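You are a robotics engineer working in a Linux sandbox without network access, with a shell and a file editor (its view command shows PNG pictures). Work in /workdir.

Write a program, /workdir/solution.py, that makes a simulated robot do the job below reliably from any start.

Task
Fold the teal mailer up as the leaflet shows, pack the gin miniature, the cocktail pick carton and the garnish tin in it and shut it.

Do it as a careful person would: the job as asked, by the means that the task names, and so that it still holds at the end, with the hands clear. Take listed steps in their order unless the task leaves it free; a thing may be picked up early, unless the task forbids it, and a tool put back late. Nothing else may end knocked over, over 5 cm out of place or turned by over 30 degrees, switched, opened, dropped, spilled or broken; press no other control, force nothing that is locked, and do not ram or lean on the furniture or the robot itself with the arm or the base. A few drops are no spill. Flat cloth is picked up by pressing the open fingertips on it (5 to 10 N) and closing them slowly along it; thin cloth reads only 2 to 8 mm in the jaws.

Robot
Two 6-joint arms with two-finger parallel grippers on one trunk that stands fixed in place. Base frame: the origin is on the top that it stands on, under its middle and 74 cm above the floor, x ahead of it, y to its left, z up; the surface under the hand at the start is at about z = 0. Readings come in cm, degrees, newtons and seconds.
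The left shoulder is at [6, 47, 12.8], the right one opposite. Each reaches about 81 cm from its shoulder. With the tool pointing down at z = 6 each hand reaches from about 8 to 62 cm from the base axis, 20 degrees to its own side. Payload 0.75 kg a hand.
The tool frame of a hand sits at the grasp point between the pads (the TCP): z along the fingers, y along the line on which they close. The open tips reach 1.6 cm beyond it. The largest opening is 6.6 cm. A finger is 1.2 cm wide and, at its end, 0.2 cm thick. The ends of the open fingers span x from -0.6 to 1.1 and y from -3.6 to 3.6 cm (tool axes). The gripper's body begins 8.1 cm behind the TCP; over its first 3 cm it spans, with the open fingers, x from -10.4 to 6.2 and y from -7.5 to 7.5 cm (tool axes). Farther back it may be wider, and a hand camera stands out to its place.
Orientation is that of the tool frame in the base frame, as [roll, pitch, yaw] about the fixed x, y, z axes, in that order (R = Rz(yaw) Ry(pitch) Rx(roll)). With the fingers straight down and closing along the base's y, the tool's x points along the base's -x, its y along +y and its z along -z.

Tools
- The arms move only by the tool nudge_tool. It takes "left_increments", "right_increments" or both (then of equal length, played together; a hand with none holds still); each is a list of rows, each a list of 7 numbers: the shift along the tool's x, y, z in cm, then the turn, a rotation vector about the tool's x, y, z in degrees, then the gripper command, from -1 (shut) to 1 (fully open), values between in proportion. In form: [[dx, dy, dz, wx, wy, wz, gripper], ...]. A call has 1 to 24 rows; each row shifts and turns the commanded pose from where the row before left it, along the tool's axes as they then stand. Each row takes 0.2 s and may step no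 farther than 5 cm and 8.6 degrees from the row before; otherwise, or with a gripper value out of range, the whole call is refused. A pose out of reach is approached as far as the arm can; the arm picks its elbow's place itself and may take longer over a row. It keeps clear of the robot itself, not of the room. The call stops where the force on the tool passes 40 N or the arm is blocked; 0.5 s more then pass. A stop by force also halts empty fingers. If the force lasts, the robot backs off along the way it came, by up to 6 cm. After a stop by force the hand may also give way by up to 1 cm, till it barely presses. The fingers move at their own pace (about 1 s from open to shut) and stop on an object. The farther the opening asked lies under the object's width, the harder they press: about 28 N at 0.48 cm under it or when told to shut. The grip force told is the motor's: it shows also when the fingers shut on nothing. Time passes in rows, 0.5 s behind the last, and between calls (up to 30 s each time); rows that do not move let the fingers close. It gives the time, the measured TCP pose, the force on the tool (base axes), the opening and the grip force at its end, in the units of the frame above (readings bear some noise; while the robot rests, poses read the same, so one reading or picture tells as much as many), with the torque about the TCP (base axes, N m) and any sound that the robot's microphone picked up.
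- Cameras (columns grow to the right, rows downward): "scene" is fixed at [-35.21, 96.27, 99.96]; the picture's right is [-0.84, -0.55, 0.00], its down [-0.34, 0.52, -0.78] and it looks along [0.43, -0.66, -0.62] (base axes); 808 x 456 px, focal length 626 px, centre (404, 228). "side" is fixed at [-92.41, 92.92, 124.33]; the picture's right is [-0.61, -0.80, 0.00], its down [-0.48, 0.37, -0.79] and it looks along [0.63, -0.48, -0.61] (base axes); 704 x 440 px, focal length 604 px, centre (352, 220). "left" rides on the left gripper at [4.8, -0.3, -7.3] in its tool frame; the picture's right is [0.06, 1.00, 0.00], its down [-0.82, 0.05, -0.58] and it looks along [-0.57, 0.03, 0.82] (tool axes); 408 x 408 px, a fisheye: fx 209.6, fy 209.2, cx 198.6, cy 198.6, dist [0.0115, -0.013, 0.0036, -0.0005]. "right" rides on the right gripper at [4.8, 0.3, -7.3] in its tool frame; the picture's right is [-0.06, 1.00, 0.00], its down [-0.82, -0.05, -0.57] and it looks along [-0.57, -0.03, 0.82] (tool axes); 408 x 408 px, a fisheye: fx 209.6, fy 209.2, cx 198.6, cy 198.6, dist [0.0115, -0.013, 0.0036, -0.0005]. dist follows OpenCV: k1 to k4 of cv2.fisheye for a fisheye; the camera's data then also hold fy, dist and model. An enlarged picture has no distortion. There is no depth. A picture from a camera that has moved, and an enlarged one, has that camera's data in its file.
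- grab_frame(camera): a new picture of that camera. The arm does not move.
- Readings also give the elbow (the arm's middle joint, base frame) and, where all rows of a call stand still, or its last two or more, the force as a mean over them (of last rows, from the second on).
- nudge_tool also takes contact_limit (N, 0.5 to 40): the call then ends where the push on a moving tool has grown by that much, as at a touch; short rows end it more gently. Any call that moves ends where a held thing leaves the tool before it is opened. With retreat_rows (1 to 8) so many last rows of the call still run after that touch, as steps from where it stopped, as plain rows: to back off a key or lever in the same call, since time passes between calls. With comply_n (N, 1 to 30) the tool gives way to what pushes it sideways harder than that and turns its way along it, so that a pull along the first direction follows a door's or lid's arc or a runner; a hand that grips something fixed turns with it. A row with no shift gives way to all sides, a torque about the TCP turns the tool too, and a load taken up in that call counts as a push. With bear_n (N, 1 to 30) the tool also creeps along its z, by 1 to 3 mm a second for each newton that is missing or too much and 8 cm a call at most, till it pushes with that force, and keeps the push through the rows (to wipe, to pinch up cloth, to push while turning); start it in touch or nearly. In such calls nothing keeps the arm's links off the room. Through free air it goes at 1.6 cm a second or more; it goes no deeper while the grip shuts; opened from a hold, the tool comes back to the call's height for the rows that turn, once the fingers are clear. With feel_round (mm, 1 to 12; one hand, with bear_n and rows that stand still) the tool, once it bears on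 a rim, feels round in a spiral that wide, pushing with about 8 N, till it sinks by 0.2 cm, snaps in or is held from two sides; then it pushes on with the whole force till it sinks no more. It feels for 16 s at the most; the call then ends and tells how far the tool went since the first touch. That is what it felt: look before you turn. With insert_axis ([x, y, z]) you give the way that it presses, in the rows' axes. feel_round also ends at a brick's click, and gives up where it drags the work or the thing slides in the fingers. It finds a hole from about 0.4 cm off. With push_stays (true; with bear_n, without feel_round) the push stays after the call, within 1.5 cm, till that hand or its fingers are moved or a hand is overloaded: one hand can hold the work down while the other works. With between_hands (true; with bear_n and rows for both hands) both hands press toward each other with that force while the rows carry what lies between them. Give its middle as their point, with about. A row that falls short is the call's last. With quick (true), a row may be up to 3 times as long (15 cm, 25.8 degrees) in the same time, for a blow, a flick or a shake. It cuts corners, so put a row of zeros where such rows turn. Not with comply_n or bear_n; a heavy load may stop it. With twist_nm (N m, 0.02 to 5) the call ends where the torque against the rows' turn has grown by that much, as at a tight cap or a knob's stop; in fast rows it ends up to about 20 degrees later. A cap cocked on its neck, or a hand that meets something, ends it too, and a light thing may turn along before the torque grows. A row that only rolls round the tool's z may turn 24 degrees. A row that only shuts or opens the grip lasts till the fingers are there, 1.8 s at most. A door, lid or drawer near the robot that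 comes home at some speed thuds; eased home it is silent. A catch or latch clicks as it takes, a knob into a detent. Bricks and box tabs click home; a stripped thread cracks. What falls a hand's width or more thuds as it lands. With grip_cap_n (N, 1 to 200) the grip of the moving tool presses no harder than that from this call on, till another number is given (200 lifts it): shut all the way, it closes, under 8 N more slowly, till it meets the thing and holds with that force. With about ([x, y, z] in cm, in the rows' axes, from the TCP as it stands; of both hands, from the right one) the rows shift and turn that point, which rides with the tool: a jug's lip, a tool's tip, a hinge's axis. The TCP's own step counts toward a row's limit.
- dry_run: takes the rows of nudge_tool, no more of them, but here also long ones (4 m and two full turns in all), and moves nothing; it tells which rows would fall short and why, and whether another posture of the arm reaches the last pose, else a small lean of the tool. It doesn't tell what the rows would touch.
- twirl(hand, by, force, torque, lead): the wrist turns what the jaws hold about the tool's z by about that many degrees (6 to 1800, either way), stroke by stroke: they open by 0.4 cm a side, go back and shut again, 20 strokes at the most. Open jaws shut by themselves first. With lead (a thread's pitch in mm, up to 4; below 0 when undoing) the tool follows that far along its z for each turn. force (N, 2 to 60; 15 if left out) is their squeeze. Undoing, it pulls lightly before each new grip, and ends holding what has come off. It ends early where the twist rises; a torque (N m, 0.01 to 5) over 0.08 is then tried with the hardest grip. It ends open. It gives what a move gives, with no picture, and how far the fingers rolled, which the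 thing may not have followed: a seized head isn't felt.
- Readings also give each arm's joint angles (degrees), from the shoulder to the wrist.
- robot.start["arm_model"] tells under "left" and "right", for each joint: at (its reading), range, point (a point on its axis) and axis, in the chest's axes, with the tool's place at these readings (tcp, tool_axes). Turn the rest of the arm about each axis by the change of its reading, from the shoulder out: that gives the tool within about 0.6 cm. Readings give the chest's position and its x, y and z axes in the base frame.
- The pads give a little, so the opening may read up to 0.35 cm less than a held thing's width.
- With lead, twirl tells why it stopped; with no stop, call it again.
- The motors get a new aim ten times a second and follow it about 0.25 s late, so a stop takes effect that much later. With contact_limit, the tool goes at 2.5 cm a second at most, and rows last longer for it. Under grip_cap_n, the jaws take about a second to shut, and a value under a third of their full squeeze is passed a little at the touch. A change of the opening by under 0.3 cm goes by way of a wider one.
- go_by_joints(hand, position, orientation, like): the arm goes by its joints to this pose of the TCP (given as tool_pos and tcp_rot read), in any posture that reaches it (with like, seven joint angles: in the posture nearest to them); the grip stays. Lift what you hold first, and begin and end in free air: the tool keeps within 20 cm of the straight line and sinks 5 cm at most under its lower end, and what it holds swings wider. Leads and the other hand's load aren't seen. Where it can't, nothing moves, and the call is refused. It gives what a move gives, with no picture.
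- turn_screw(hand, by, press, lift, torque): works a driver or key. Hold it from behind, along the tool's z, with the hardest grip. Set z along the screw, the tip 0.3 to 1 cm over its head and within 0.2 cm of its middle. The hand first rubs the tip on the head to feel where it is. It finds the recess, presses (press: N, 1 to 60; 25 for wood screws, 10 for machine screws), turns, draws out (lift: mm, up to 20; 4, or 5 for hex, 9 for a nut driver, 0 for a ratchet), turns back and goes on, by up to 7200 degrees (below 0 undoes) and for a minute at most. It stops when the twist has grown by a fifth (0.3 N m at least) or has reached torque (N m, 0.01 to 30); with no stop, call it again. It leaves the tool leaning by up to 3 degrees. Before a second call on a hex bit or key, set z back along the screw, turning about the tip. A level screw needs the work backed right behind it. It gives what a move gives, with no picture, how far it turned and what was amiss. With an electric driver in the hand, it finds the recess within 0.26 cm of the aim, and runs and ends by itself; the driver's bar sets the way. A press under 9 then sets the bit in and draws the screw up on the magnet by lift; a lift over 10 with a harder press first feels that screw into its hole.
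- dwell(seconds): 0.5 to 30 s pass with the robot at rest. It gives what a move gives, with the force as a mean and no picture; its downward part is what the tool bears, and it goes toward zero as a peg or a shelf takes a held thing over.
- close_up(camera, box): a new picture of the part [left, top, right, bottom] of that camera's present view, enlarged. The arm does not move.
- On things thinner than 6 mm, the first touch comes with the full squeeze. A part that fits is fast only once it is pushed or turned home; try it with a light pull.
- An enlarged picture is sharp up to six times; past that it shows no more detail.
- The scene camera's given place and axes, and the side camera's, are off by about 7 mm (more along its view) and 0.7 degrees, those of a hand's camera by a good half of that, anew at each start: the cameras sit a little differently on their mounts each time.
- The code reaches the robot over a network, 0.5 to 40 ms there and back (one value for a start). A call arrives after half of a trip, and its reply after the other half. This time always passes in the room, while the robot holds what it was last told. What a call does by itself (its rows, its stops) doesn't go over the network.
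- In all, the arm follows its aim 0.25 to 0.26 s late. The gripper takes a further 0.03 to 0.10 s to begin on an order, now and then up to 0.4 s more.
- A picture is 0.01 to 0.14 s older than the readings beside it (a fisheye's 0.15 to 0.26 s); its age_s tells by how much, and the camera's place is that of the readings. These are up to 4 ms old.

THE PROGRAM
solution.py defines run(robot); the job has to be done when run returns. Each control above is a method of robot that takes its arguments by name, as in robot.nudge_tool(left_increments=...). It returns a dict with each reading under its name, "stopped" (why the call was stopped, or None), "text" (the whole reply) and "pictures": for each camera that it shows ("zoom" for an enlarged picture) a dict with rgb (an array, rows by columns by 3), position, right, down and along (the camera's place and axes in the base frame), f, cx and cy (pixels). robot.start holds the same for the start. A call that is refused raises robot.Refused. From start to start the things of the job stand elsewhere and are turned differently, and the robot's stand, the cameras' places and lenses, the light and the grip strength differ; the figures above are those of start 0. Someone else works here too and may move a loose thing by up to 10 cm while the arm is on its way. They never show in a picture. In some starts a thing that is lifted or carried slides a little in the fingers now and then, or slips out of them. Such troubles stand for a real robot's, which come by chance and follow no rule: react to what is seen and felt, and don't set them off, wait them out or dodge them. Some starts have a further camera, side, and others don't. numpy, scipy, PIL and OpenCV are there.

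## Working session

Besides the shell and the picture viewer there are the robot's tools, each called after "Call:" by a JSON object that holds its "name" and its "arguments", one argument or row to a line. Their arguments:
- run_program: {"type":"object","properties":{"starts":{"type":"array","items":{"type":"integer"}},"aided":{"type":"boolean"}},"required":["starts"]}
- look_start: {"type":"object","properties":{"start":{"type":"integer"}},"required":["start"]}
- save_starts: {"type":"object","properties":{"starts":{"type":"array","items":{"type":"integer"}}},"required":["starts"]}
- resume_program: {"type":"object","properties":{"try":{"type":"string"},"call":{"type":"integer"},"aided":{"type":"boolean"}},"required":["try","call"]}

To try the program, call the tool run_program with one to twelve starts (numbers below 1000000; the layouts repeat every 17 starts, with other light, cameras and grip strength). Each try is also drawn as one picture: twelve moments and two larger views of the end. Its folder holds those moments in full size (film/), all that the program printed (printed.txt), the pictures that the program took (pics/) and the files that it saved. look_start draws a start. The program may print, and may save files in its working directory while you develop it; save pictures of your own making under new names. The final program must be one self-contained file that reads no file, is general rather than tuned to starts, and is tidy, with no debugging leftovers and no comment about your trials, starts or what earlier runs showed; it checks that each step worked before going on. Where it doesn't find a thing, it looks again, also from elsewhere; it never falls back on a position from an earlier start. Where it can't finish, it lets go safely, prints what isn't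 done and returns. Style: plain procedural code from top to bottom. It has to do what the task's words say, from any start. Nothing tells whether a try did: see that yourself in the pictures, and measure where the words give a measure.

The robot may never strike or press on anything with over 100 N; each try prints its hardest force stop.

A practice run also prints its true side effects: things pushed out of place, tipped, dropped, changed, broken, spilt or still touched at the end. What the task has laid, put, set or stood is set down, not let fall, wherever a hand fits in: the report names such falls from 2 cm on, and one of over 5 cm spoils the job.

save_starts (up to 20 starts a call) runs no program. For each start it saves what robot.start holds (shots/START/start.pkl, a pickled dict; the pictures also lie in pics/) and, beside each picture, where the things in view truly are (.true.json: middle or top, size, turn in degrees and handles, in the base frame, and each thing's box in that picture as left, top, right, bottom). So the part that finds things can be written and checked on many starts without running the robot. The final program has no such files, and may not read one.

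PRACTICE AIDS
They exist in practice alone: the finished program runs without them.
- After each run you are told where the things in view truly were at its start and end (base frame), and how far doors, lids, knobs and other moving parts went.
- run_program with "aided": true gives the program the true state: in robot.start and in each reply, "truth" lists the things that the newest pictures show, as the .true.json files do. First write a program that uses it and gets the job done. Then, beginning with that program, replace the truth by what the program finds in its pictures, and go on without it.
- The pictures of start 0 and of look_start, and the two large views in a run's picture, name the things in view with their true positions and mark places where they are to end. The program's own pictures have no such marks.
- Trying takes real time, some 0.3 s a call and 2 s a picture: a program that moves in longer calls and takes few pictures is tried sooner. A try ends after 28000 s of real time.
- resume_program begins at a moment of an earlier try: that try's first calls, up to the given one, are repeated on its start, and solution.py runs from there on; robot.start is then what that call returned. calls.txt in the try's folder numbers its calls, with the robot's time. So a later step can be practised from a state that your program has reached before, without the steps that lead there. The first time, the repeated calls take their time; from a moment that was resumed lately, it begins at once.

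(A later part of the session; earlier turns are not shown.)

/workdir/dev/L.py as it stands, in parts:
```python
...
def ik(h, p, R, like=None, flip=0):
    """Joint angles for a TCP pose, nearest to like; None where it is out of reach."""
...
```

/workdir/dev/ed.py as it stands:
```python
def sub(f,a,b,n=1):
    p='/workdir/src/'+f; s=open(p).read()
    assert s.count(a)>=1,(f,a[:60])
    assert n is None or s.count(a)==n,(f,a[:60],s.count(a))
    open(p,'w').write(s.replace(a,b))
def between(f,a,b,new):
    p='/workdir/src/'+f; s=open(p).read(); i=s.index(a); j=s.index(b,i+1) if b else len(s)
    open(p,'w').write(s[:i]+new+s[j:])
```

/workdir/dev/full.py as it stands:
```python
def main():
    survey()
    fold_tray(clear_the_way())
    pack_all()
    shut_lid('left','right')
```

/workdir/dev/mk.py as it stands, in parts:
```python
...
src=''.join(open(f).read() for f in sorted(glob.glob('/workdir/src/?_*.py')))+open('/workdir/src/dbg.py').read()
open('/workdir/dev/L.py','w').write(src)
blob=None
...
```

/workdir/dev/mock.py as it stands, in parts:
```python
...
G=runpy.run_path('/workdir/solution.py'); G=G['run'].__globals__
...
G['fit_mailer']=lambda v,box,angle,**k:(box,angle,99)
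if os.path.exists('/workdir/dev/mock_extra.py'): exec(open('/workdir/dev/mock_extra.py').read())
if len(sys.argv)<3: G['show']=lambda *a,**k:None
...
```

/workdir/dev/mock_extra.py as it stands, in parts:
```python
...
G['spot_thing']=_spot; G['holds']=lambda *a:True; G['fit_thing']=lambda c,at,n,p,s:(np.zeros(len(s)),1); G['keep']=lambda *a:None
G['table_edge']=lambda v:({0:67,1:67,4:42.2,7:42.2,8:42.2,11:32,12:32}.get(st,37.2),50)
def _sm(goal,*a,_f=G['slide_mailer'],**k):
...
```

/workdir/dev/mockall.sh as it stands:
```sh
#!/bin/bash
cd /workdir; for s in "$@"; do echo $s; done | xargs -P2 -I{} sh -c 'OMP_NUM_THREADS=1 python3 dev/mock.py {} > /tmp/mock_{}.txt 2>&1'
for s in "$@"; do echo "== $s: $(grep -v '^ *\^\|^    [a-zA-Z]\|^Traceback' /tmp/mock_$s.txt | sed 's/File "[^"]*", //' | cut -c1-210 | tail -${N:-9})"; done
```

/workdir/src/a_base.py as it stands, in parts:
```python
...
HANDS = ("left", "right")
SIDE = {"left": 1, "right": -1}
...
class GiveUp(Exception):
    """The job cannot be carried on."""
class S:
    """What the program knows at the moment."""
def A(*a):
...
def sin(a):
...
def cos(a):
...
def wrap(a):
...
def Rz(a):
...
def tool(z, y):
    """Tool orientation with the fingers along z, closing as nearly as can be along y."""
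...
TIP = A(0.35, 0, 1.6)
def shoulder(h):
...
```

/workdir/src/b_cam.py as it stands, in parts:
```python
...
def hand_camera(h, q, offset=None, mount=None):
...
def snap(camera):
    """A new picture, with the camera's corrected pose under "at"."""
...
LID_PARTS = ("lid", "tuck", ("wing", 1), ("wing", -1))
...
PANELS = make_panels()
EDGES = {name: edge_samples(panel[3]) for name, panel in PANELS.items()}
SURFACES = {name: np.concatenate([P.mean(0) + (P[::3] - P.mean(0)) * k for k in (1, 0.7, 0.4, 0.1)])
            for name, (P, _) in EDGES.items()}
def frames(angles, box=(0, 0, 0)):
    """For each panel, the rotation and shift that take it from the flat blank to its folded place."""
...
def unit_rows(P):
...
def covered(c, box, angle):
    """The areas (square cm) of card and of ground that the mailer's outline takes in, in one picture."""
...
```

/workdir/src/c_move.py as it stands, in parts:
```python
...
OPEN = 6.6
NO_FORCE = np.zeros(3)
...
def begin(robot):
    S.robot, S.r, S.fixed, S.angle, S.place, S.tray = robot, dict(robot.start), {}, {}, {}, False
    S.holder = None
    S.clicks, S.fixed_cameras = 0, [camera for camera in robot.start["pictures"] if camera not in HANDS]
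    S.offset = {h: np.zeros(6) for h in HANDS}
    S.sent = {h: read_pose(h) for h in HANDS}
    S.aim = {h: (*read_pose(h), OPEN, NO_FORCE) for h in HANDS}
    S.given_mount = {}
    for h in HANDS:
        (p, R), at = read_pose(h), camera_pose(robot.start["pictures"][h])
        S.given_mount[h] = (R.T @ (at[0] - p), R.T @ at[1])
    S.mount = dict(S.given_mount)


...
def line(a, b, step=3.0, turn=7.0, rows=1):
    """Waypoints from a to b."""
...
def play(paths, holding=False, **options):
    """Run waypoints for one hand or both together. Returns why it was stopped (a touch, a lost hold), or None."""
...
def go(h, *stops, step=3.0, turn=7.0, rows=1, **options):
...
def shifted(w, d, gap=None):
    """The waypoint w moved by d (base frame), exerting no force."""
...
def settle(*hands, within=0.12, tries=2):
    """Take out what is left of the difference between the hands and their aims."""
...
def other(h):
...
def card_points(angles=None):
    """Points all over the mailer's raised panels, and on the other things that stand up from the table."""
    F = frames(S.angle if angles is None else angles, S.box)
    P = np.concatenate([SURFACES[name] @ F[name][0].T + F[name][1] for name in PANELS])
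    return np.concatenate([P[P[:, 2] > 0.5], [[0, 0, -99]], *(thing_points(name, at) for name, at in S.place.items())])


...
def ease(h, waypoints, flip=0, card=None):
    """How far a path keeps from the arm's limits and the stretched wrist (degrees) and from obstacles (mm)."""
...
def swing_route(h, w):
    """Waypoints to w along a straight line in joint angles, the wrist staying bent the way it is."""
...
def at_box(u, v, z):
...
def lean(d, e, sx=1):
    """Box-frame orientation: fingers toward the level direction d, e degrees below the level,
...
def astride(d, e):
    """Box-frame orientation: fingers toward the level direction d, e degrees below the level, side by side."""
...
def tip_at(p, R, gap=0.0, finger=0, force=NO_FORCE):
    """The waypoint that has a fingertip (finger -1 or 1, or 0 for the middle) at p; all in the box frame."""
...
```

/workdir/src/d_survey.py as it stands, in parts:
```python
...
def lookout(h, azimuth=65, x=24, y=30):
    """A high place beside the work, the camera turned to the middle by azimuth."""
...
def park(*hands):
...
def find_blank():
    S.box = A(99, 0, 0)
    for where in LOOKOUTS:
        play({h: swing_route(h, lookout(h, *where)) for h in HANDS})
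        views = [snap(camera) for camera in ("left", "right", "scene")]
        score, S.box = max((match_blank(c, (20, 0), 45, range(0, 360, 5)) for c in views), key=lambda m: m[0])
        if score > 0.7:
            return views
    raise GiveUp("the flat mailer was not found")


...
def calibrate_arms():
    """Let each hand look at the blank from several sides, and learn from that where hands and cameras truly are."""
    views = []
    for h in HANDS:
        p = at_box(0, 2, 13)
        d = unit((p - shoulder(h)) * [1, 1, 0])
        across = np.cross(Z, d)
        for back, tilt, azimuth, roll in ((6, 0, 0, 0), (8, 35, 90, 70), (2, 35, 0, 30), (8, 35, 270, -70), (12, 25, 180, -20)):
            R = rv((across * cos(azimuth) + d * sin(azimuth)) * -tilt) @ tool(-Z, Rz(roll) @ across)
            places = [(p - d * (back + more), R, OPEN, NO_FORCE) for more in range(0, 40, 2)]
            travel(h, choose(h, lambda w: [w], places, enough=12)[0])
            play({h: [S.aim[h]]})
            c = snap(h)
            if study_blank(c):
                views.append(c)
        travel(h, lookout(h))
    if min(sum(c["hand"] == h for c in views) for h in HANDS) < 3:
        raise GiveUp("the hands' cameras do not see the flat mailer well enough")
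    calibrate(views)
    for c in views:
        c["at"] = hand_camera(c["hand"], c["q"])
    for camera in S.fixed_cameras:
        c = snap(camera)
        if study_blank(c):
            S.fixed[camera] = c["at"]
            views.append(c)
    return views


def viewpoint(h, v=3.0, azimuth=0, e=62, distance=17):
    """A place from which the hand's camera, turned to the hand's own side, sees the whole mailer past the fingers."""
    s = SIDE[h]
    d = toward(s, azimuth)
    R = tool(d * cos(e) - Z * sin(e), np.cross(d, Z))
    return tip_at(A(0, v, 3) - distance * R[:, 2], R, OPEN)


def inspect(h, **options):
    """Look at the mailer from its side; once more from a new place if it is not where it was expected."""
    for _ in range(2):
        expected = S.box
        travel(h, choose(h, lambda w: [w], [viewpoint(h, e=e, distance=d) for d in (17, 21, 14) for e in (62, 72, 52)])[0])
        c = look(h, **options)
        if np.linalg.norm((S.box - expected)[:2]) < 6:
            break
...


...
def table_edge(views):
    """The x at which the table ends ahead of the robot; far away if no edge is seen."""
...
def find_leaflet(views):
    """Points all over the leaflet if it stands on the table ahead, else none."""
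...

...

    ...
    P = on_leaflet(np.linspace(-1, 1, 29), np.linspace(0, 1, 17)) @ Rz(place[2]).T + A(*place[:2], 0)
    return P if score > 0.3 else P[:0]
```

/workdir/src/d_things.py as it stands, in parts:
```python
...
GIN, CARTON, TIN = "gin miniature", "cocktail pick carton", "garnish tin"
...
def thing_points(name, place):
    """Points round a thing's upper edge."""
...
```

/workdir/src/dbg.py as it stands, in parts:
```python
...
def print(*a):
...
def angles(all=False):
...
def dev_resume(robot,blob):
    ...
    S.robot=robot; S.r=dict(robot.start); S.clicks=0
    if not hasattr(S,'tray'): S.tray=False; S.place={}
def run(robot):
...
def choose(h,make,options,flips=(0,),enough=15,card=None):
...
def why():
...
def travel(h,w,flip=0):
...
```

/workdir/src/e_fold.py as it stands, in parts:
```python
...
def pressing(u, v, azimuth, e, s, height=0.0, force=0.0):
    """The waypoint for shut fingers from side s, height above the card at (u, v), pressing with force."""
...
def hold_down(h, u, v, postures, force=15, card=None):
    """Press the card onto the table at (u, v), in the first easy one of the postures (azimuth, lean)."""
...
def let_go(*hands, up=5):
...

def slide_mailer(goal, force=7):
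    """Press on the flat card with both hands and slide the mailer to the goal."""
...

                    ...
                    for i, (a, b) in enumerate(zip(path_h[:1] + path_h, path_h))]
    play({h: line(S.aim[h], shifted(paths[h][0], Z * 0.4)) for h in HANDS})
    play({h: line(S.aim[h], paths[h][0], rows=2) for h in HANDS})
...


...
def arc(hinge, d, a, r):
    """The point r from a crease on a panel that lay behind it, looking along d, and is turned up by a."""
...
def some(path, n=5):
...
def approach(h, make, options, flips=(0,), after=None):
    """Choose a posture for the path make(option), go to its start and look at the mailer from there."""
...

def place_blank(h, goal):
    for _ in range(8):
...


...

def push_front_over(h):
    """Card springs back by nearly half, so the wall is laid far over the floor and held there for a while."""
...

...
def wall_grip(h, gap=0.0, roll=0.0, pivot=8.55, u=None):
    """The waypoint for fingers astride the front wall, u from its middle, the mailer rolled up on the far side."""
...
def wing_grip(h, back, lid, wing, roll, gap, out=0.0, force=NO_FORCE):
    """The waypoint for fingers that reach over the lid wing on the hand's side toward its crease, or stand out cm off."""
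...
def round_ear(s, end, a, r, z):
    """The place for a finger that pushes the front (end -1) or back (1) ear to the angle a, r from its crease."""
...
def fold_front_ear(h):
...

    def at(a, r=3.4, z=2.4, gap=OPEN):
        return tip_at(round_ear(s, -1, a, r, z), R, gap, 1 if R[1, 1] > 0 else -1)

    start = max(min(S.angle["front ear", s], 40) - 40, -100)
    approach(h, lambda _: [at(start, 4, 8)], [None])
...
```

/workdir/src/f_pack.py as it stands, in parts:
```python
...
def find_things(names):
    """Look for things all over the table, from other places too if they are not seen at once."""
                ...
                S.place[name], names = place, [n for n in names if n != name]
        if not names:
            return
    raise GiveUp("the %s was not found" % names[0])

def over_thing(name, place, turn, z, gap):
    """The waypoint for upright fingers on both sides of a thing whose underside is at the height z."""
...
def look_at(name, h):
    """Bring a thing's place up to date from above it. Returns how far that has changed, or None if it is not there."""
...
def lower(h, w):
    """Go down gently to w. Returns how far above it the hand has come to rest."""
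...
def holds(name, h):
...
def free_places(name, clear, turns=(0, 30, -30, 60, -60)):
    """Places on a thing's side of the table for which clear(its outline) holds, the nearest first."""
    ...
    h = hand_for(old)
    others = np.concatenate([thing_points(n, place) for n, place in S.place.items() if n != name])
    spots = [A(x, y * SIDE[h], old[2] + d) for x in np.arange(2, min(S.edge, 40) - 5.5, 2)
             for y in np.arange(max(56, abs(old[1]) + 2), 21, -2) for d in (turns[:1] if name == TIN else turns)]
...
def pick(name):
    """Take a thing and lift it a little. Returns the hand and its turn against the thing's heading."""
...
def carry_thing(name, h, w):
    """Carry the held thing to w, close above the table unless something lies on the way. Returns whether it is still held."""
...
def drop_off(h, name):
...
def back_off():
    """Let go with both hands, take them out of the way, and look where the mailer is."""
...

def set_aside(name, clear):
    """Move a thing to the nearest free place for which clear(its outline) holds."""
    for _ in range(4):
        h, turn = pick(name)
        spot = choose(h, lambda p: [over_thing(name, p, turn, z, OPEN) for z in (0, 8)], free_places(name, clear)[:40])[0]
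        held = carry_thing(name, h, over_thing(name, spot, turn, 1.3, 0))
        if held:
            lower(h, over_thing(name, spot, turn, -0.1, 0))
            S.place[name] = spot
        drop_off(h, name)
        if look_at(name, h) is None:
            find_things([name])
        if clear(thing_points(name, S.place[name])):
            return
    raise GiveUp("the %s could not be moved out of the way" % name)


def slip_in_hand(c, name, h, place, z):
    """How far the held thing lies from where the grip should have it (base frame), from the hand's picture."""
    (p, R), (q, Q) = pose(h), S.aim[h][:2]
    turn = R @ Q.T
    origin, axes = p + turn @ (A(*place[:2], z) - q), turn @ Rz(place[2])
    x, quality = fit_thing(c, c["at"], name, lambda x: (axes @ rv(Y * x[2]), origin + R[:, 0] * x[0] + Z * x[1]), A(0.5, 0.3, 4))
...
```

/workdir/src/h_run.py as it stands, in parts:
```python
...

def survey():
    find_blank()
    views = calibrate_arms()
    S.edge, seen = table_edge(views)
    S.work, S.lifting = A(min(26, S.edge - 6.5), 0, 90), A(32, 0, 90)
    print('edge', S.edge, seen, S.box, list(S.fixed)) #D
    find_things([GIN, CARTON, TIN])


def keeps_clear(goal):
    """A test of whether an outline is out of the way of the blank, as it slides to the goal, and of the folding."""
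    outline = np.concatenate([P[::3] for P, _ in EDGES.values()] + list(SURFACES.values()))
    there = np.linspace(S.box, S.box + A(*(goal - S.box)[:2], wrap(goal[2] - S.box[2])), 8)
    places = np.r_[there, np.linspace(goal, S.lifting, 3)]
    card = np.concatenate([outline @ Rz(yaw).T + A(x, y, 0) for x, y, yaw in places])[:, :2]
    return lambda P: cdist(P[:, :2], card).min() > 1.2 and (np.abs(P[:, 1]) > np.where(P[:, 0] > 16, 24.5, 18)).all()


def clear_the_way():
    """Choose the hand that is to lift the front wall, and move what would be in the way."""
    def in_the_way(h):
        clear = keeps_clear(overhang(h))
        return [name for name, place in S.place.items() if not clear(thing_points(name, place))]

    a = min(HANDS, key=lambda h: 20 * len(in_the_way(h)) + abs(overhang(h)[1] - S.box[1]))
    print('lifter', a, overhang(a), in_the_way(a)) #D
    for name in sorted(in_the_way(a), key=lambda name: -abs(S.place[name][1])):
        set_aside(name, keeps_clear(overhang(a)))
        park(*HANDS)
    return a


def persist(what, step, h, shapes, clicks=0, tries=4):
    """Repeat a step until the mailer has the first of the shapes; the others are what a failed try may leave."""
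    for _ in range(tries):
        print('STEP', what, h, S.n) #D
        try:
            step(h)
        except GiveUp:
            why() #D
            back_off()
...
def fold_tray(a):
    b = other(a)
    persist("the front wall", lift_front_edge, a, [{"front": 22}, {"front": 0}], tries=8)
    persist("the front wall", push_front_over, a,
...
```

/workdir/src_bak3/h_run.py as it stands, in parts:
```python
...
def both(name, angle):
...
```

```bash
cd /workdir; cat > /tmp/e2.py <<'EOF'
import sys; sys.path.insert(0,'/workdir/dev')
from ed import *
sub('a_base.py','''    S.holder = None
''','''    S.holder, S.leaflet = None, np.zeros((0, 3))
''') if 0 else None
sub('c_move.py','''    S.holder = None
''','''    S.holder, S.leaflet, S.peels = None, np.zeros((0, 3)), 0
''')
sub('c_move.py','''    return np.concatenate([P[P[:, 2] > 0.5], [[0, 0, -99]], *(thing_points(name, at) for name, at in S.place.items())])''',
'''    things = [thing_points(name, place) for name, place in S.place.items()]
    return np.concatenate([P[P[:, 2] > 0.5], [[0, 0, -99]], S.leaflet, *things])''')
between('d_survey.py','def viewpoint','def inspect','''def viewpoint(h, e, distance):
    """A place from which the hand's camera, turned to the hand's own side, sees the whole mailer past the fingers."""
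    d = Rz(-S.box[2]) @ Y * -SIDE[h]
    R = tool(d * cos(e) - Z * sin(e), np.cross(d, Z))
    return tip_at(A(0, 3, 3) - distance * R[:, 2], R, OPEN)


''')
sub('d_survey.py','viewpoint(h, e=e, distance=d)','viewpoint(h, e, d)')
between('e_fold.py','def slide_mailer','    play({h: line(S.aim[h], shifted(paths[h][0], Z * 0.4))','''PRESS_POINTS = [A(s * u, v, 0) for s in (1, -1) for u, v in ((17, 0), (17, -3), (11.5, 0), (11.5, -3), (11.5, -7.5), (10.5, 7.5),
                                                             (9.5, 16), (6.5, 3), (6.5, -8), (3, -8), (3, 13), (3, 18))]


def slide_mailer(goal, force=7):
    """Press on the flat card with both hands and slide the mailer to the goal."""
    start, turn = S.box, wrap(goal[2] - S.box[2])
    n = int(max(np.linalg.norm((goal - start)[:2]) / 0.8, abs(turn) / 3, 4))
    places = [start + A(*(goal - start)[:2], turn) * i / n for i in range(n + 1)]

    def track(point):
        return np.array([A(x, y, 0) + Rz(yaw) @ point for x, y, yaw in places])

    def pressable(h, P):
        return cdist(P[:, :2], [shoulder(h)[:2]]).min() > 20.5 and np.linalg.norm(P, axis=1).min() > 8 and P[:, 0].max() < S.edge - 1

    def path(h, P, azimuth, e):
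        R = astride(A(-sin(azimuth), -SIDE[h] * cos(azimuth), 0), e)
        return [(p + Z * (0.11 + 0.52 * cos(e)) - R @ TIP, R, 0, -force * Z) for p in P]

    paths, middle = {}, track(2 * Y)[n // 2]
    for h in HANDS:
        tracks = sorted((P for P in map(track, PRESS_POINTS) if pressable(h, P)),
                        key=lambda P: 0.3 * abs((P[n // 2] - middle)[0]) - SIDE[h] * P[n // 2, 1])
        options = [(P, a, e) for P in tracks[:9] for a in (0, -25, 25, -50, 50) for e in (65, 55, 78)]
        path_h = path(h, *choose(h, lambda o: some(path(h, *o), 4), options, enough=22)[0])
        travel(h, shifted(path_h[0], Z * 4))
        paths[h] = [(*b[:3], min(1, i / 3) * (b[3] + 0.7 * force * unit_rows(b[0] - a[0])))
                    for i, (a, b) in enumerate(zip(path_h[:1] + path_h, path_h))]
''')
between('e_fold.py','def place_blank','def push_front_over','''def place_blank(h, goal, within):
    for _ in range(8):
        off = A(*(goal - S.box)[:2], wrap(goal[2] - S.box[2]))
        if np.abs(off / within).max() < 1:
            return
        slide_mailer(S.box + off * min(1.08, 13 / np.linalg.norm(off[:2]), 38 / (abs(off[2]) + 1e-6)))
        inspect(h, first=24, shift=3)
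        print('slid', S.box, angles()) #D
    raise GiveUp("the flat mailer does not slide into place")


def turning_places():
    """Places through which the flat blank is turned till its front is away from the robot, on a spot with room for that."""
    turn = wrap(90 - S.box[2])
    if abs(turn) < 45:
        return []
    spots = [A(x, y, 0) for x in np.arange(14, min(26, S.edge - 8)) for y in range(-12, 13)]
    middle = max(spots, key=lambda p: min(25, leaflet_distance([p])) - 0.1 * np.linalg.norm(p - 22 * X))
    yaws = np.linspace(90 - turn, 90, int(abs(turn) / 31) + 2)
    return [A(*(middle - Rz(yaw) @ Y * 5)[:2], yaw) for yaw in yaws]


def under_front(h, posture, a, r, z=0.0, force=NO_FORCE):
    """The waypoint for the lower open finger at the front wall, r from its crease, the wall standing at the angle a."""
    return tip_at(arc((3 * SIDE[h], -5.35), Y, a, r) + Z * z, lean(Y, *posture), OPEN, posture[1], force)


def lift_front_edge(h):
    """Hook the flat front wall's edge with the lower open finger and bend the wall up far enough to stay off the table."""
    overhangs = S.peeling[0] + 10.7 > S.edge
    for place in turning_places():
        place_blank(h, place, (2, 4, 12))
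    place_blank(h, S.peeling, (0.6 if overhangs else 1.2, 2.5, 2.5))
    park(h)
    s = SIDE[h]

    def path(posture):
        def at(*where):
            return under_front(h, posture, *where)

        return ([at(0, 5.8, 5), at(0, 5.8, 0.45), at(0, 5.8, 0.1), at(0, 5.8, -0.1), at(0, 5.8, -0.1, -4 * Z)]
                + [at(0, 5.8 - 0.5 * k, -0.1, 13 * k * Y - (4 + 7 * k * k) * Z) for k in (0.3, 0.6, 0.8, 1, 1)]
                + [at(a, 5.3, 0, np.interp(a, [20, 50], [13, 6]) * (Y * cos(a / 2) - Z * sin(a / 2)))
                   for a in (6, 13, 21, 30, 39, 47, 52, 52)]
                + [at(52, 5.3), at(45, 7), at(50, 10)])

    leans = (60, 67, 74, 81) if overhangs else np.roll((54, 60, 48, 66), -S.peels)
    S.peels += 1
    hold_down(other(h), 1.5 * s, 4, [(a, e) for a in (-45, -30, -15, 0) for e in (50, 58)], 17)
    posture = approach(h, path, [(e, sx) for e in leans for sx in (s, -s)])
    go(h, path(posture)[1])
    settle(h)
    play({h: path(posture)[2:]})
    print('  peel', posture, angles()) #D
    let_go(other(h))


''')
sub('e_fold.py','''    def at(a, r=3.4, z=2.4, gap=OPEN):
        return tip_at(round_ear(s, -1, a, r, z), R, gap, 1 if R[1, 1] > 0 else -1)
''','''    def at(a, r=3.4, z=2.4, gap=OPEN):
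        p = round_ear(s, -1, a, r, z)
        return tip_at(p, R, np.clip(leaflet_distance([at_box(*p)]) - 2, 1, gap), 1 if R[1, 1] > 0 else -1)
''')
sub('d_survey.py','''    return P if score > 0.3 else P[:0]
''','''    return P if score > 0.3 else P[:0]


def leaflet_distance(P):
    return cdist(P, S.leaflet).min(initial=99)
''')
sub('f_pack.py','''        if not names:
            return
''','''        if not names:
            return views
''')
sub('f_pack.py','''    others = np.concatenate([thing_points(n, place) for n, place in S.place.items() if n != name])
    spots''','''    others = np.concatenate([S.leaflet] + [thing_points(n, place) for n, place in S.place.items() if n != name])
    spots''')
between('h_run.py','def survey','def persist','''def survey():
    find_blank()
    S.edge = table_edge(calibrate_arms())
    print('edge', S.edge, S.box, list(S.fixed)) #D
    views = find_things([GIN, CARTON, TIN])
    if S.edge > 46:
        S.leaflet = find_leaflet(views)


def best_place(ideal, leeway):
    """The mailer's place near the ideal one at which leeway() (cm) is enough, or else greatest; and that leeway."""
    now, best = S.box, (-99, None, None)
    for S.box in sorted((A(x, y, 90) for x in range(16, 33) for y in range(-16, 17, 2)), key=lambda p: np.linalg.norm(p - ideal)):
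        cost = 0.03 * np.linalg.norm(S.box - ideal)
        if 2 - cost > best[0]:
            least = min(2, leeway())
            best = max(best, (least - cost, S.box, least), key=lambda trial: trial[0])
    S.box = now
    return best[1:]


def plan_places(h):
    """Where the hand h is to lift the front wall, where the back wall, and how much leeway that leaves.
    Where the table ends within reach, the front wall's edge is slid out over it."""
    if S.edge <= 46:
        return A(S.edge - 8.5, SIDE[h] * max(3, 1.4 * (S.edge - 35)), 90), A(32, 0, 90), 2
    s, g, obstacles = SIDE[h], other(h), np.r_[S.leaflet, [[0, 0, -99]]]

    def reach(h, waypoints, flip=0):
        return max(ease(h, [w], flip, obstacles) for w in waypoints) / 10

    def card(names, angles):
        F = frames(angles, S.box)
        return np.concatenate([EDGES[name][0] @ F[name][0].T + F[name][1] for name in names])

    def peeling():
        return min(leaflet_distance(card(PANELS, {})) - 3, reach(h, [under_front(h, (54, sx), 6, 6.4) for sx in (1, -1)]),
                   reach(g, [pressing(1.5 * s, 4, a, 54, -s) for a in (-30, 0)]),
                   reach(g, [pressing(-6 * s, 2.5, a, 54, -s) for a in (0, 15)]))

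    def lifting():
        return min(leaflet_distance(card(PANELS, {"front": 96, **both("front ear", -43)})) - 1,
                   np.linalg.norm(card(LID_PARTS, {}), axis=1).min() - 4.5, reach(g, [wall_grip(g, 0, 11, 19.67, -3.5)]),
                   *(reach(h, [wing_grip(h, 0, 0, 15, 11, OPEN, out)], 1) for out in (0, 6)))

    (first, a), (second, b) = best_place(A(26, 0, 90), peeling), best_place(A(32, 0, 90), lifting)
    print('plan', h, first, round(a, 1), second, round(b, 1)) #D
    return first, second, min(a, b)


def keeps_clear(peeling, lifting):
    """A test of whether an outline is out of the way of the blank, as it slides to these places, and of the folding."""
    outline = np.concatenate([P[::3] for P, _ in EDGES.values()] + list(SURFACES.values()))
    stops = [S.box, *turning_places(), peeling, lifting]
    places = np.concatenate([np.linspace(a, A(*b[:2], a[2] + wrap(b[2] - a[2])), 8) for a, b in zip(stops, stops[1:])])
    card = np.concatenate([outline @ Rz(yaw).T + A(x, y, 0) for x, y, yaw in places])[:, :2]
    return lambda P: cdist(P[:, :2], card).min() > 1.2 and (np.abs(P[:, 1]) > np.where(P[:, 0] > 16, 24.5, 18)).all()


def clear_the_way():
    """Choose the places for the work and the hand that is to lift the walls, and move what would be in the way."""
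    def in_the_way(h):
        clear = keeps_clear(*plans[h][:2])
        return [name for name, place in S.place.items() if not clear(thing_points(name, place))]

    plans = {h: plan_places(h) for h in HANDS}
    a = min(HANDS, key=lambda h: 20 * len(in_the_way(h)) + abs(plans[h][0][1] - S.box[1]) - 100 * plans[h][2])
    S.peeling, S.lifting = plans[a][:2]
    S.work = A(np.clip(min(S.edge - 6.5, 14.5 + leaflet_distance([A(26, 0, 0)])), 23.5, 26), 0, 90)
    print('lifter', a, S.peeling, S.lifting, S.work, in_the_way(a)) #D
    for name in sorted(in_the_way(a), key=lambda name: -abs(S.place[name][1])):
        set_aside(name, keeps_clear(S.peeling, S.lifting))
        park(*HANDS)
    return a


''')
sub('h_run.py','[{"front": 22}, {"front": 0}], tries=8)','[{"front": 22}, {"front": 0}], tries=16)')
sub('dbg.py',"    if not hasattr(S,'tray'): S.tray=False; S.place={}","    if not hasattr(S,'leaflet'): S.leaflet=np.zeros((0,3)); S.peels=0")
EOF
python3 /tmp/e2.py
python3 - <<'EOF'
p='/workdir/dev/mock_extra.py'; s=open(p).read()
s=s.replace("lambda v:({0:67,1:67,4:42.2,7:42.2,8:42.2,11:32,12:32}.get(st,37.2),50)","lambda v:{0:67,1:67,4:42.2,7:42.2,8:42.2,11:32,12:32}.get(st,37.2)")
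s+='''def _lf(v):
    x,y,t={0:(42.5,0.7,5),1:(41.2,-22.7,16)}[st]
    return G['on_leaflet'](np.linspace(-1,1,29),np.linspace(0,1,17))@G['Rz'](t).T+[x,y,0]
G['find_leaflet']=_lf
if len(sys.argv)<3: G['print']=lambda *a,**k: print(*a) if str(a[0]).startswith(('  FAILED','why','Trace','  way','plan','lifter')) else None
'''
open(p,'w').write(s)
EOF
python3 dev/mk.py dev/full.py; time N=14 dev/mockall.sh 0 1
```

```text
== 0: plan left [21.  2. 90.] 2 [ 31. -10.  90.] 2.0
plan right [23. -4. 90.] 2 [30. 12. 90.] 2
lifter right [23. -4. 90.] [30. 12. 90.] [26.  0. 90.] []
  FAILED 221 a pose is out of the right arm's reach ['fold_back:1382', 'play:598', 'commands:583']  M[15.7, -13.0, 0.1]y-91t0
mock ok t= 885 calls 591
== 1: lifter right [18. -8. 90.] [28. 12. 90.] [24.24  0.   90.  ] ['gin miniature', 'cocktail pick carton']
  way [ -63.   -5.  108.  -13.   54. -141.] 1.6 40.3 post 14.3 arm 29.4(12, 13) table 21.7 card 9.0(12)
  way [ -66.   -4.  108.   -4.   53. -130.] 1.5 40.2 post 14.6 arm 30.4(9, 13) table 21.9 card 7.9(12)
  way [ -69.   -3.  108.    4.   52. -119.] 0.8 40.1 post 13.1 arm 28.8(9, 13) table 21.0 card 6.9(12)
  way [ -73.   -2.  109.   13.   51. -107.] -0.3 39.9 post 12.1 arm 27.7(9, 13) table 20.1 card 5.9(12)
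  way [-76.  -1. 109.  21.  51. -96.] -0.4 39.8 post 11.7 arm 27.5(9, 13) table 19.7 card 5.3(12)
  way [-79.  -0. 109.  30.  50. -84.] 0.1 39.7 post 10.4 arm 28.1(9, 13) table 18.6 card 4.9(12)
  way [-82.   1. 110.  39.  49. -73.] -0.3 39.5 post 7.8 arm 25.5(13, 13) table 17.9 card 4.8(12)
  way [-85.   2. 110.  47.  49. -61.] -0.1 39.4 post 5.6 arm 23.8(13, 13) table 17.8 card 4.7(12)
  way [-89.   3. 110.  56.  48. -50.] 0.2 39.3 post 4.1 arm 23.8(13, 13) table 18.1 card 4.6(12)
  way [-92.   4. 111.  64.  47. -38.] 1.4 39.1 post 2.1 arm 25.4(13, 2) table 17.8 card 4.9(12)
  way [-94.   4. 111.  70.  47. -31.] -0.8 39.0 post -0.8 arm 26.4(13, 2) table 17.2 card 5.5(12)
  FAILED 644 the left arm finds no clear way ['close_lid:1939', 'travel:2220', 'travel:776']  M[10.6, -20.3, 0.1]y-71t0
mock ok t= 1003 calls 658
real	0m39.654s
user	1m2.303s
sys	0m0.270s
```

```bash
cd /workdir; sed -n 1382p solution.py | cut -c1-200; cat > /tmp/e3.py <<'EOF'
import sys; sys.path.insert(0,'/workdir/dev')
from ed import *
between('h_run.py','def plan_places','def keeps_clear','''def plan_places(h):
    """The mailer's places for the hand h to lift the front wall, to lift the back wall, and for the rest of the work;
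    and how much leeway they leave. Where the table ends within reach, the front wall's edge is slid out over it."""
    s, g, obstacles = SIDE[h], other(h), np.r_[S.leaflet, [[0, 0, -99]]]
    if S.edge <= 46:
        return [A(S.edge - 8.5, s * max(3, 1.4 * (S.edge - 35)), 90), A(32, 0, 90), A(min(26, S.edge - 6.5), 0, 90)], 2

    def reach(h, waypoints, flip=0):
        return max(ease(h, [w], flip, obstacles) for w in waypoints) / 10

    def card(names, front=0):
        F = frames({"front": front, **both("front ear", -0.45 * front)}, S.box)
        return np.concatenate([EDGES[name][0] @ F[name][0].T + F[name][1] for name in names])

    def peeling():
        return min(leaflet_distance(card(PANELS)) - 3, reach(h, [under_front(h, (54, sx), 6, 6.4) for sx in (1, -1)]),
                   reach(g, [pressing(1.5 * s, 4, a, 54, -s) for a in (-30, 0)]),
                   reach(g, [pressing(-6 * s, 2.5, a, 54, -s) for a in (0, 15)]))

    def lifting():
        return min(leaflet_distance(card(PANELS, 96)) - 1, np.linalg.norm(card(LID_PARTS), axis=1).min() - 3.9,
                   reach(g, [wall_grip(g, 0, 11, 19.67, -3.5)]),
                   *(reach(h, [wing_grip(h, *key)], 1) for key in ((0, 0, 15, 11, OPEN, 6), (0, 0, 15, 11, 0), (40, 20, 15, 0, 0))))

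    def working():
        return min(leaflet_distance(card(PANELS, 96)) - 0.5, S.box[0] - 23.5, 6 - abs(S.box[1]))

    places, leeways = zip(*(best_place(A(x, 0, 90), leeway) for x, leeway in ((26, peeling), (32, lifting), (26, working))))
    print('plan', h, places, np.round(leeways, 1)) #D
    return places, min(leeways)


''')
sub('h_run.py','def keeps_clear(peeling, lifting):','def keeps_clear(places):')
sub('h_run.py','''    stops = [S.box, *turning_places(), peeling, lifting]
    places = np.concatenate([np.linspace(a, A(*b[:2], a[2] + wrap(b[2] - a[2])), 8) for a, b in zip(stops, stops[1:])])
    card = np.concatenate([outline @ Rz(yaw).T + A(x, y, 0) for x, y, yaw in places])[:, :2]''',
'''    stops = [S.box, *turning_places(), *places[:2]]
    way = np.concatenate([np.linspace(a, A(*b[:2], a[2] + wrap(b[2] - a[2])), 8) for a, b in zip(stops, stops[1:])])
    card = np.concatenate([outline @ Rz(yaw).T + A(x, y, 0) for x, y, yaw in way])[:, :2]''')
sub('h_run.py','keeps_clear(*plans[h][:2])','keeps_clear(plans[h][0])')
between('h_run.py','    a = min(HANDS, key=lambda h: 20','    print(\'lifter','''    a = min(HANDS, key=lambda h: 20 * len(in_the_way(h)) + abs(plans[h][0][0][1] - S.box[1]) - 100 * plans[h][1])
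    S.peeling, S.lifting, S.work = plans[a][0]
''')
sub('h_run.py','keeps_clear(S.peeling, S.lifting)','keeps_clear(plans[a][0])')
EOF
python3 /tmp/e3.py; python3 dev/mk.py dev/full.py; time N=14 dev/mockall.sh 0 1
```

```text
    if play(paths, holding=True):
== 0: plan left (array([21.,  2., 90.]), array([ 31., -10.,  90.]), array([26.,  0., 90.])) [2. 2. 2.]
plan right (array([23., -4., 90.]), array([30., 12., 90.]), array([26.,  0., 90.])) [2 2 2]
lifter right [23. -4. 90.] [30. 12. 90.] [26.  0. 90.] []
  FAILED 221 a pose is out of the right arm's reach ['fold_back:1382', 'play:598', 'commands:583']  M[15.7, -13.0, 0.1]y-91t0
mock ok t= 885 calls 591
== 1: plan left (array([20.,  8., 90.]), array([16.,  0., 90.]), array([26.,  0., 90.])) [2.  1.3 2. ]
plan right (array([18., -8., 90.]), array([27., 12., 90.]), array([26.,  0., 90.])) [2.  1.3 2. ]
lifter right [18. -8. 90.] [27. 12. 90.] [26.  0. 90.] ['gin miniature', 'cocktail pick carton']
mock ok t= 1049 calls 686
real	0m50.835s
user	1m11.909s
sys	0m0.311s
```

```bash
cd /workdir; cat > /tmp/t.py <<'EOF'
import sys; sys.path.insert(0,'/workdir/dev')
from L import *
from builtins import print
np.set_printoptions(precision=1,suppress=True)
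for box in ((30,12,90),(27,12,90),(32,0,90)):
  S.box=A(*box)
  for key in ((0,0,15,11),(9,10,17,5),(18,20,20,0),(40,20,15,0)):
    w=wing_grip('right',*key,0); q=ik('right',*w[:2],flip=1)
    print(box,key,w[0],w[1][:,2],None if q is None else q.round())
EOF
python3 /tmp/t.py; grep -n "FAILED" -B3 /tmp/mock_0.txt | cut -c1-200
```

```text
(30, 12, 90) (0, 0, 15, 11) [12.7  1.4  7. ] [ 0.   0.9 -0.4] [ 78.  15. 129. -23. -30. -76.]
(30, 12, 90) (9, 10, 17, 5) [13.4  1.1  6.8] [-0.1  0.9 -0.4] [ 72.  18. 130. -35. -41. -51.]
(30, 12, 90) (18, 20, 20, 0) [15.1  0.7  6.8] [-0.2  0.9 -0.3] [ 65.  22. 128. -48. -52. -28.]
(30, 12, 90) (40, 20, 15, 0) [18.1  0.6  9.8] [-0.2  1.  -0.1] [ 60.  23. 126. -51. -61.  -5.]
(27, 12, 90) (0, 0, 15, 11) [9.7 1.4 7. ] [ 0.   0.9 -0.4] [ 83.  15. 130. -13. -29. -82.]
(27, 12, 90) (9, 10, 17, 5) [10.4  1.1  6.8] [-0.1  0.9 -0.4] [ 78.  17. 131. -27. -40. -55.]
(27, 12, 90) (18, 20, 20, 0) [12.1  0.7  6.8] [-0.2  0.9 -0.3] [ 70.  21. 130. -41. -51. -31.]
(27, 12, 90) (40, 20, 15, 0) [15.1  0.6  9.8] [-0.2  1.  -0.1] [ 64.  22. 129. -45. -60.  -8.]
(32, 0, 90) (0, 0, 15, 11) [ 14.7 -10.6   7. ] [ 0.   0.9 -0.4] [ 65.   2. 152. -36. -41. -73.]
(32, 0, 90) (9, 10, 17, 5) [ 15.4 -10.9   6.8] [-0.1  0.9 -0.4] [ 57.   7. 151. -47. -53. -53.]
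(32, 0, 90) (18, 20, 20, 0) [ 17.1 -11.3   6.8] [-0.2  0.9 -0.3] [ 48.  14. 147. -61. -64. -33.]
(32, 0, 90) (40, 20, 15, 0) [ 20.1 -11.4   9.8] [-0.2  1.  -0.1] [ 41.  15. 143. -66. -73.  -9.]
1-plan left (array([21.,  2., 90.]), array([ 31., -10.,  90.]), array([26.,  0., 90.])) [2. 2. 2.]
2-plan right (array([23., -4., 90.]), array([30., 12., 90.]), array([26.,  0., 90.])) [2 2 2]
3-lifter right [23. -4. 90.] [30. 12. 90.] [26.  0. 90.] []
4:  FAILED 221 a pose is out of the right arm's reach ['fold_back:1382', 'play:598', 'commands:583']  M[15.7, -13.0, 0.1]y-91t0
```

```bash
cd /workdir; cat > /tmp/e4.py <<'EOF'
import sys; sys.path.insert(0,'/workdir/dev')
from ed import *
sub('e_fold.py','''    places = [start + A(*(goal - start)[:2], turn) * i / n for i in range(n + 1)]

    def track''','''    places = [A(*(start + (goal - start) * k)[:2], wrap(start[2] + turn * k)) for k in np.linspace(0, 1, n + 1)]

    def track''')
sub('h_run.py','''                   reach(g, [wall_grip(g, 0, 11, 19.67, -3.5)]),
                   *(reach(h, [wing_grip(h, *key)], 1) for key in ((0, 0, 15, 11, OPEN, 6), (0, 0, 15, 11, 0), (40, 20, 15, 0, 0))))''',
'''                   S.box[0] - 22, reach(g, [wall_grip(g, 0, 11, 19.67, -3.5)]),
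                   *(reach(h, [wing_grip(h, 0, 0, 15, 11, OPEN, out)], 1) for out in (0, 6)))''')
open('/workdir/dev/mock_extra.py','a').write('''def _sm(goal,*a,_f=_sm.__kwdefaults__['_f'],**k):
    S=G['S']; b=S.box.copy(); _f(goal,*a,**k); d=S.box-b; d[2]=G['wrap'](d[2]); S.box=b+d/1.08; S.box[2]=G['wrap'](S.box[2])
G['slide_mailer']=_sm
''')
EOF
python3 /tmp/e4.py; python3 dev/mk.py dev/full.py; time N=6 dev/mockall.sh 0 1 2 7 15 12
```

```text
== 0: plan left (array([21.,  2., 90.]), array([ 31., -10.,  90.]), array([26.,  0., 90.])) [2. 2. 2.]
plan right (array([23., -4., 90.]), array([30., 12., 90.]), array([26.,  0., 90.])) [2 2 2]
lifter right [23. -4. 90.] [30. 12. 90.] [26.  0. 90.] []
mock ok t= 922 calls 599
== 1: plan left (array([20.,  8., 90.]), array([ 26., -12.,  90.]), array([26.,  0., 90.])) [2.  1.1 2. ]
plan right (array([18., -8., 90.]), array([27., 12., 90.]), array([26.,  0., 90.])) [2.  1.3 2. ]
lifter right [18. -8. 90.] [27. 12. 90.] [26.  0. 90.] ['gin miniature', 'cocktail pick carton']
mock ok t= 1049 calls 686
== 2: lifter left [28.7   3.08 90.  ] [32.  0. 90.] [26.  0. 90.] ['garnish tin']
mock ok t= 789 calls 530
== 7: lifter left [33.7  10.08 90.  ] [32.  0. 90.] [26.  0. 90.] ['gin miniature', 'garnish tin']
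mock ok t= 809 calls 547
== 15: lifter left [28.7   3.08 90.  ] [32.  0. 90.] [26.  0. 90.] ['gin miniature']
mock ok t= 829 calls 547
== 12: lifter right [23.5 -3.  90. ] [32.  0. 90.] [25.5  0.  90. ] ['cocktail pick carton']
mock ok t= 798 calls 536
real	1m23.812s
user	2m29.115s
sys	0m0.460s
```

```bash
cd /workdir; cat > /tmp/e5.py <<'EOF'
import sys; sys.path.insert(0,'/workdir/dev')
from ed import *
sub('d_survey.py','''        play({h: swing_route(h, lookout(h, *where)) for h in HANDS})
        views''','''        play({h: swing_route(h, lookout(h, *where)) + [lookout(h, *where)] for h in HANDS})
        views''')
sub('d_survey.py','''            return views
    raise GiveUp("the flat mailer was not found")''','''            return views[:2]
    raise GiveUp("the flat mailer was not found")''')
sub('d_survey.py','def viewpoint','''def blank_has_stayed(views):
    """Whether the blank lies at its present place in all of these pictures of the hands' cameras."""
    areas = [covered({**c, "at": hand_camera(c["hand"], c["q"])}, S.box, {}) for c in views]
    print('stayed', np.round(areas).astype(int).tolist()) #D
    return all(ground < 30 for _, ground in areas)


def viewpoint''')
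between('h_run.py','def survey','def best_place','''def survey():
    """Find the blank, calibrate on it (anew if it was moved meanwhile), and find what else is on the table."""
    for _ in range(3):
        before = find_blank()
        views = calibrate_arms()
        if views and blank_has_stayed(before + [snap(h) for h in HANDS]):
            break
    else:
        raise GiveUp("the hands' cameras do not see the flat mailer well enough")
    S.edge = table_edge(views)
    print('edge', S.edge, S.box, list(S.fixed)) #D
    views = find_things([GIN, CARTON, TIN])
    if S.edge > 46:
        S.leaflet = find_leaflet(views)


''')
sub('d_survey.py','''        raise GiveUp("the hands' cameras do not see the flat mailer well enough")
''','''        return []
''')
sub('d_survey.py','''    """Let each hand look at the blank from several sides, and learn from that where hands and cameras truly are."""
    views = []''','''    """Let each hand look at the blank from several sides, and learn from that where hands and cameras truly are.
    Returns the pictures, or none if too few show the blank well."""
    views, S.fixed = [], {}''')
between('f_pack.py','def set_aside','def slip_in_hand','''def set_aside(name, clear):
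    """Move a thing to the nearest free place for which clear(its outline) holds."""
    for _ in range(5):
        try:
            h, turn = pick(name)
            spot = choose(h, lambda p: [over_thing(name, p, turn, z, OPEN) for z in (0, 8)], free_places(name, clear)[:40])[0]
            if carry_thing(name, h, over_thing(name, spot, turn, 1.3, 0)):
                lower(h, over_thing(name, spot, turn, -0.1, 0))
                S.place[name] = spot
            drop_off(h, name)
            if look_at(name, h) is None:
                find_things([name])
        except GiveUp:
            why() #D
            back_off()
            find_things([name])
        if clear(thing_points(name, S.place[name])):
            return
    raise GiveUp("the %s could not be moved out of the way" % name)


''')
open('/workdir/dev/mock_extra.py','a').write('''G['blank_has_stayed']=lambda v:True
''')
EOF
python3 /tmp/e5.py; python3 dev/mk.py dev/full.py; time N=6 dev/mockall.sh 14 17
```

```text
== 14: lifter left [28.7   3.08 90.  ] [32.  0. 90.] [26.  0. 90.] ['gin miniature']
mock ok t= 792 calls 532
== 17:   line 6, in <module>
                                       ~~~~^^^^^^^^^^^^^^^^^^^^^^^^^^^^^^^^^^^^^^^
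FileNotFoundError: [Errno 2] No such file or directory: '/workdir/shots/17/start.pkl'
real	0m19.:00s
user	0m19.978s
sys	0m0.105s
```

```bash
cd /workdir; cat > dev/near.py <<'EOF'
def main():
    survey()
    a=clear_the_way()
    persist("the front wall", lift_front_edge, a, [{"front": 22}, {"front": 0}], tries=8)
    persist("the front wall", push_front_over, a,
            [{"front": 96, **both("front ear", -43)}] + [{"front": k, **both("front ear", 0)} for k in (65, 45, 22, 0)])
    persist("the back wall", fold_back, a, [{"back": 95, "lid": -48, **both("back ear", -47)}]
            + [{"back": k, "lid": lid, **both("back ear", 0)} for k in (0, 25, 45, 65) for lid in (0, -25)[:1 + (k > 0)]],tries=2)
EOF
python3 dev/mk.py dev/near.py
```

```text
(no output)
```

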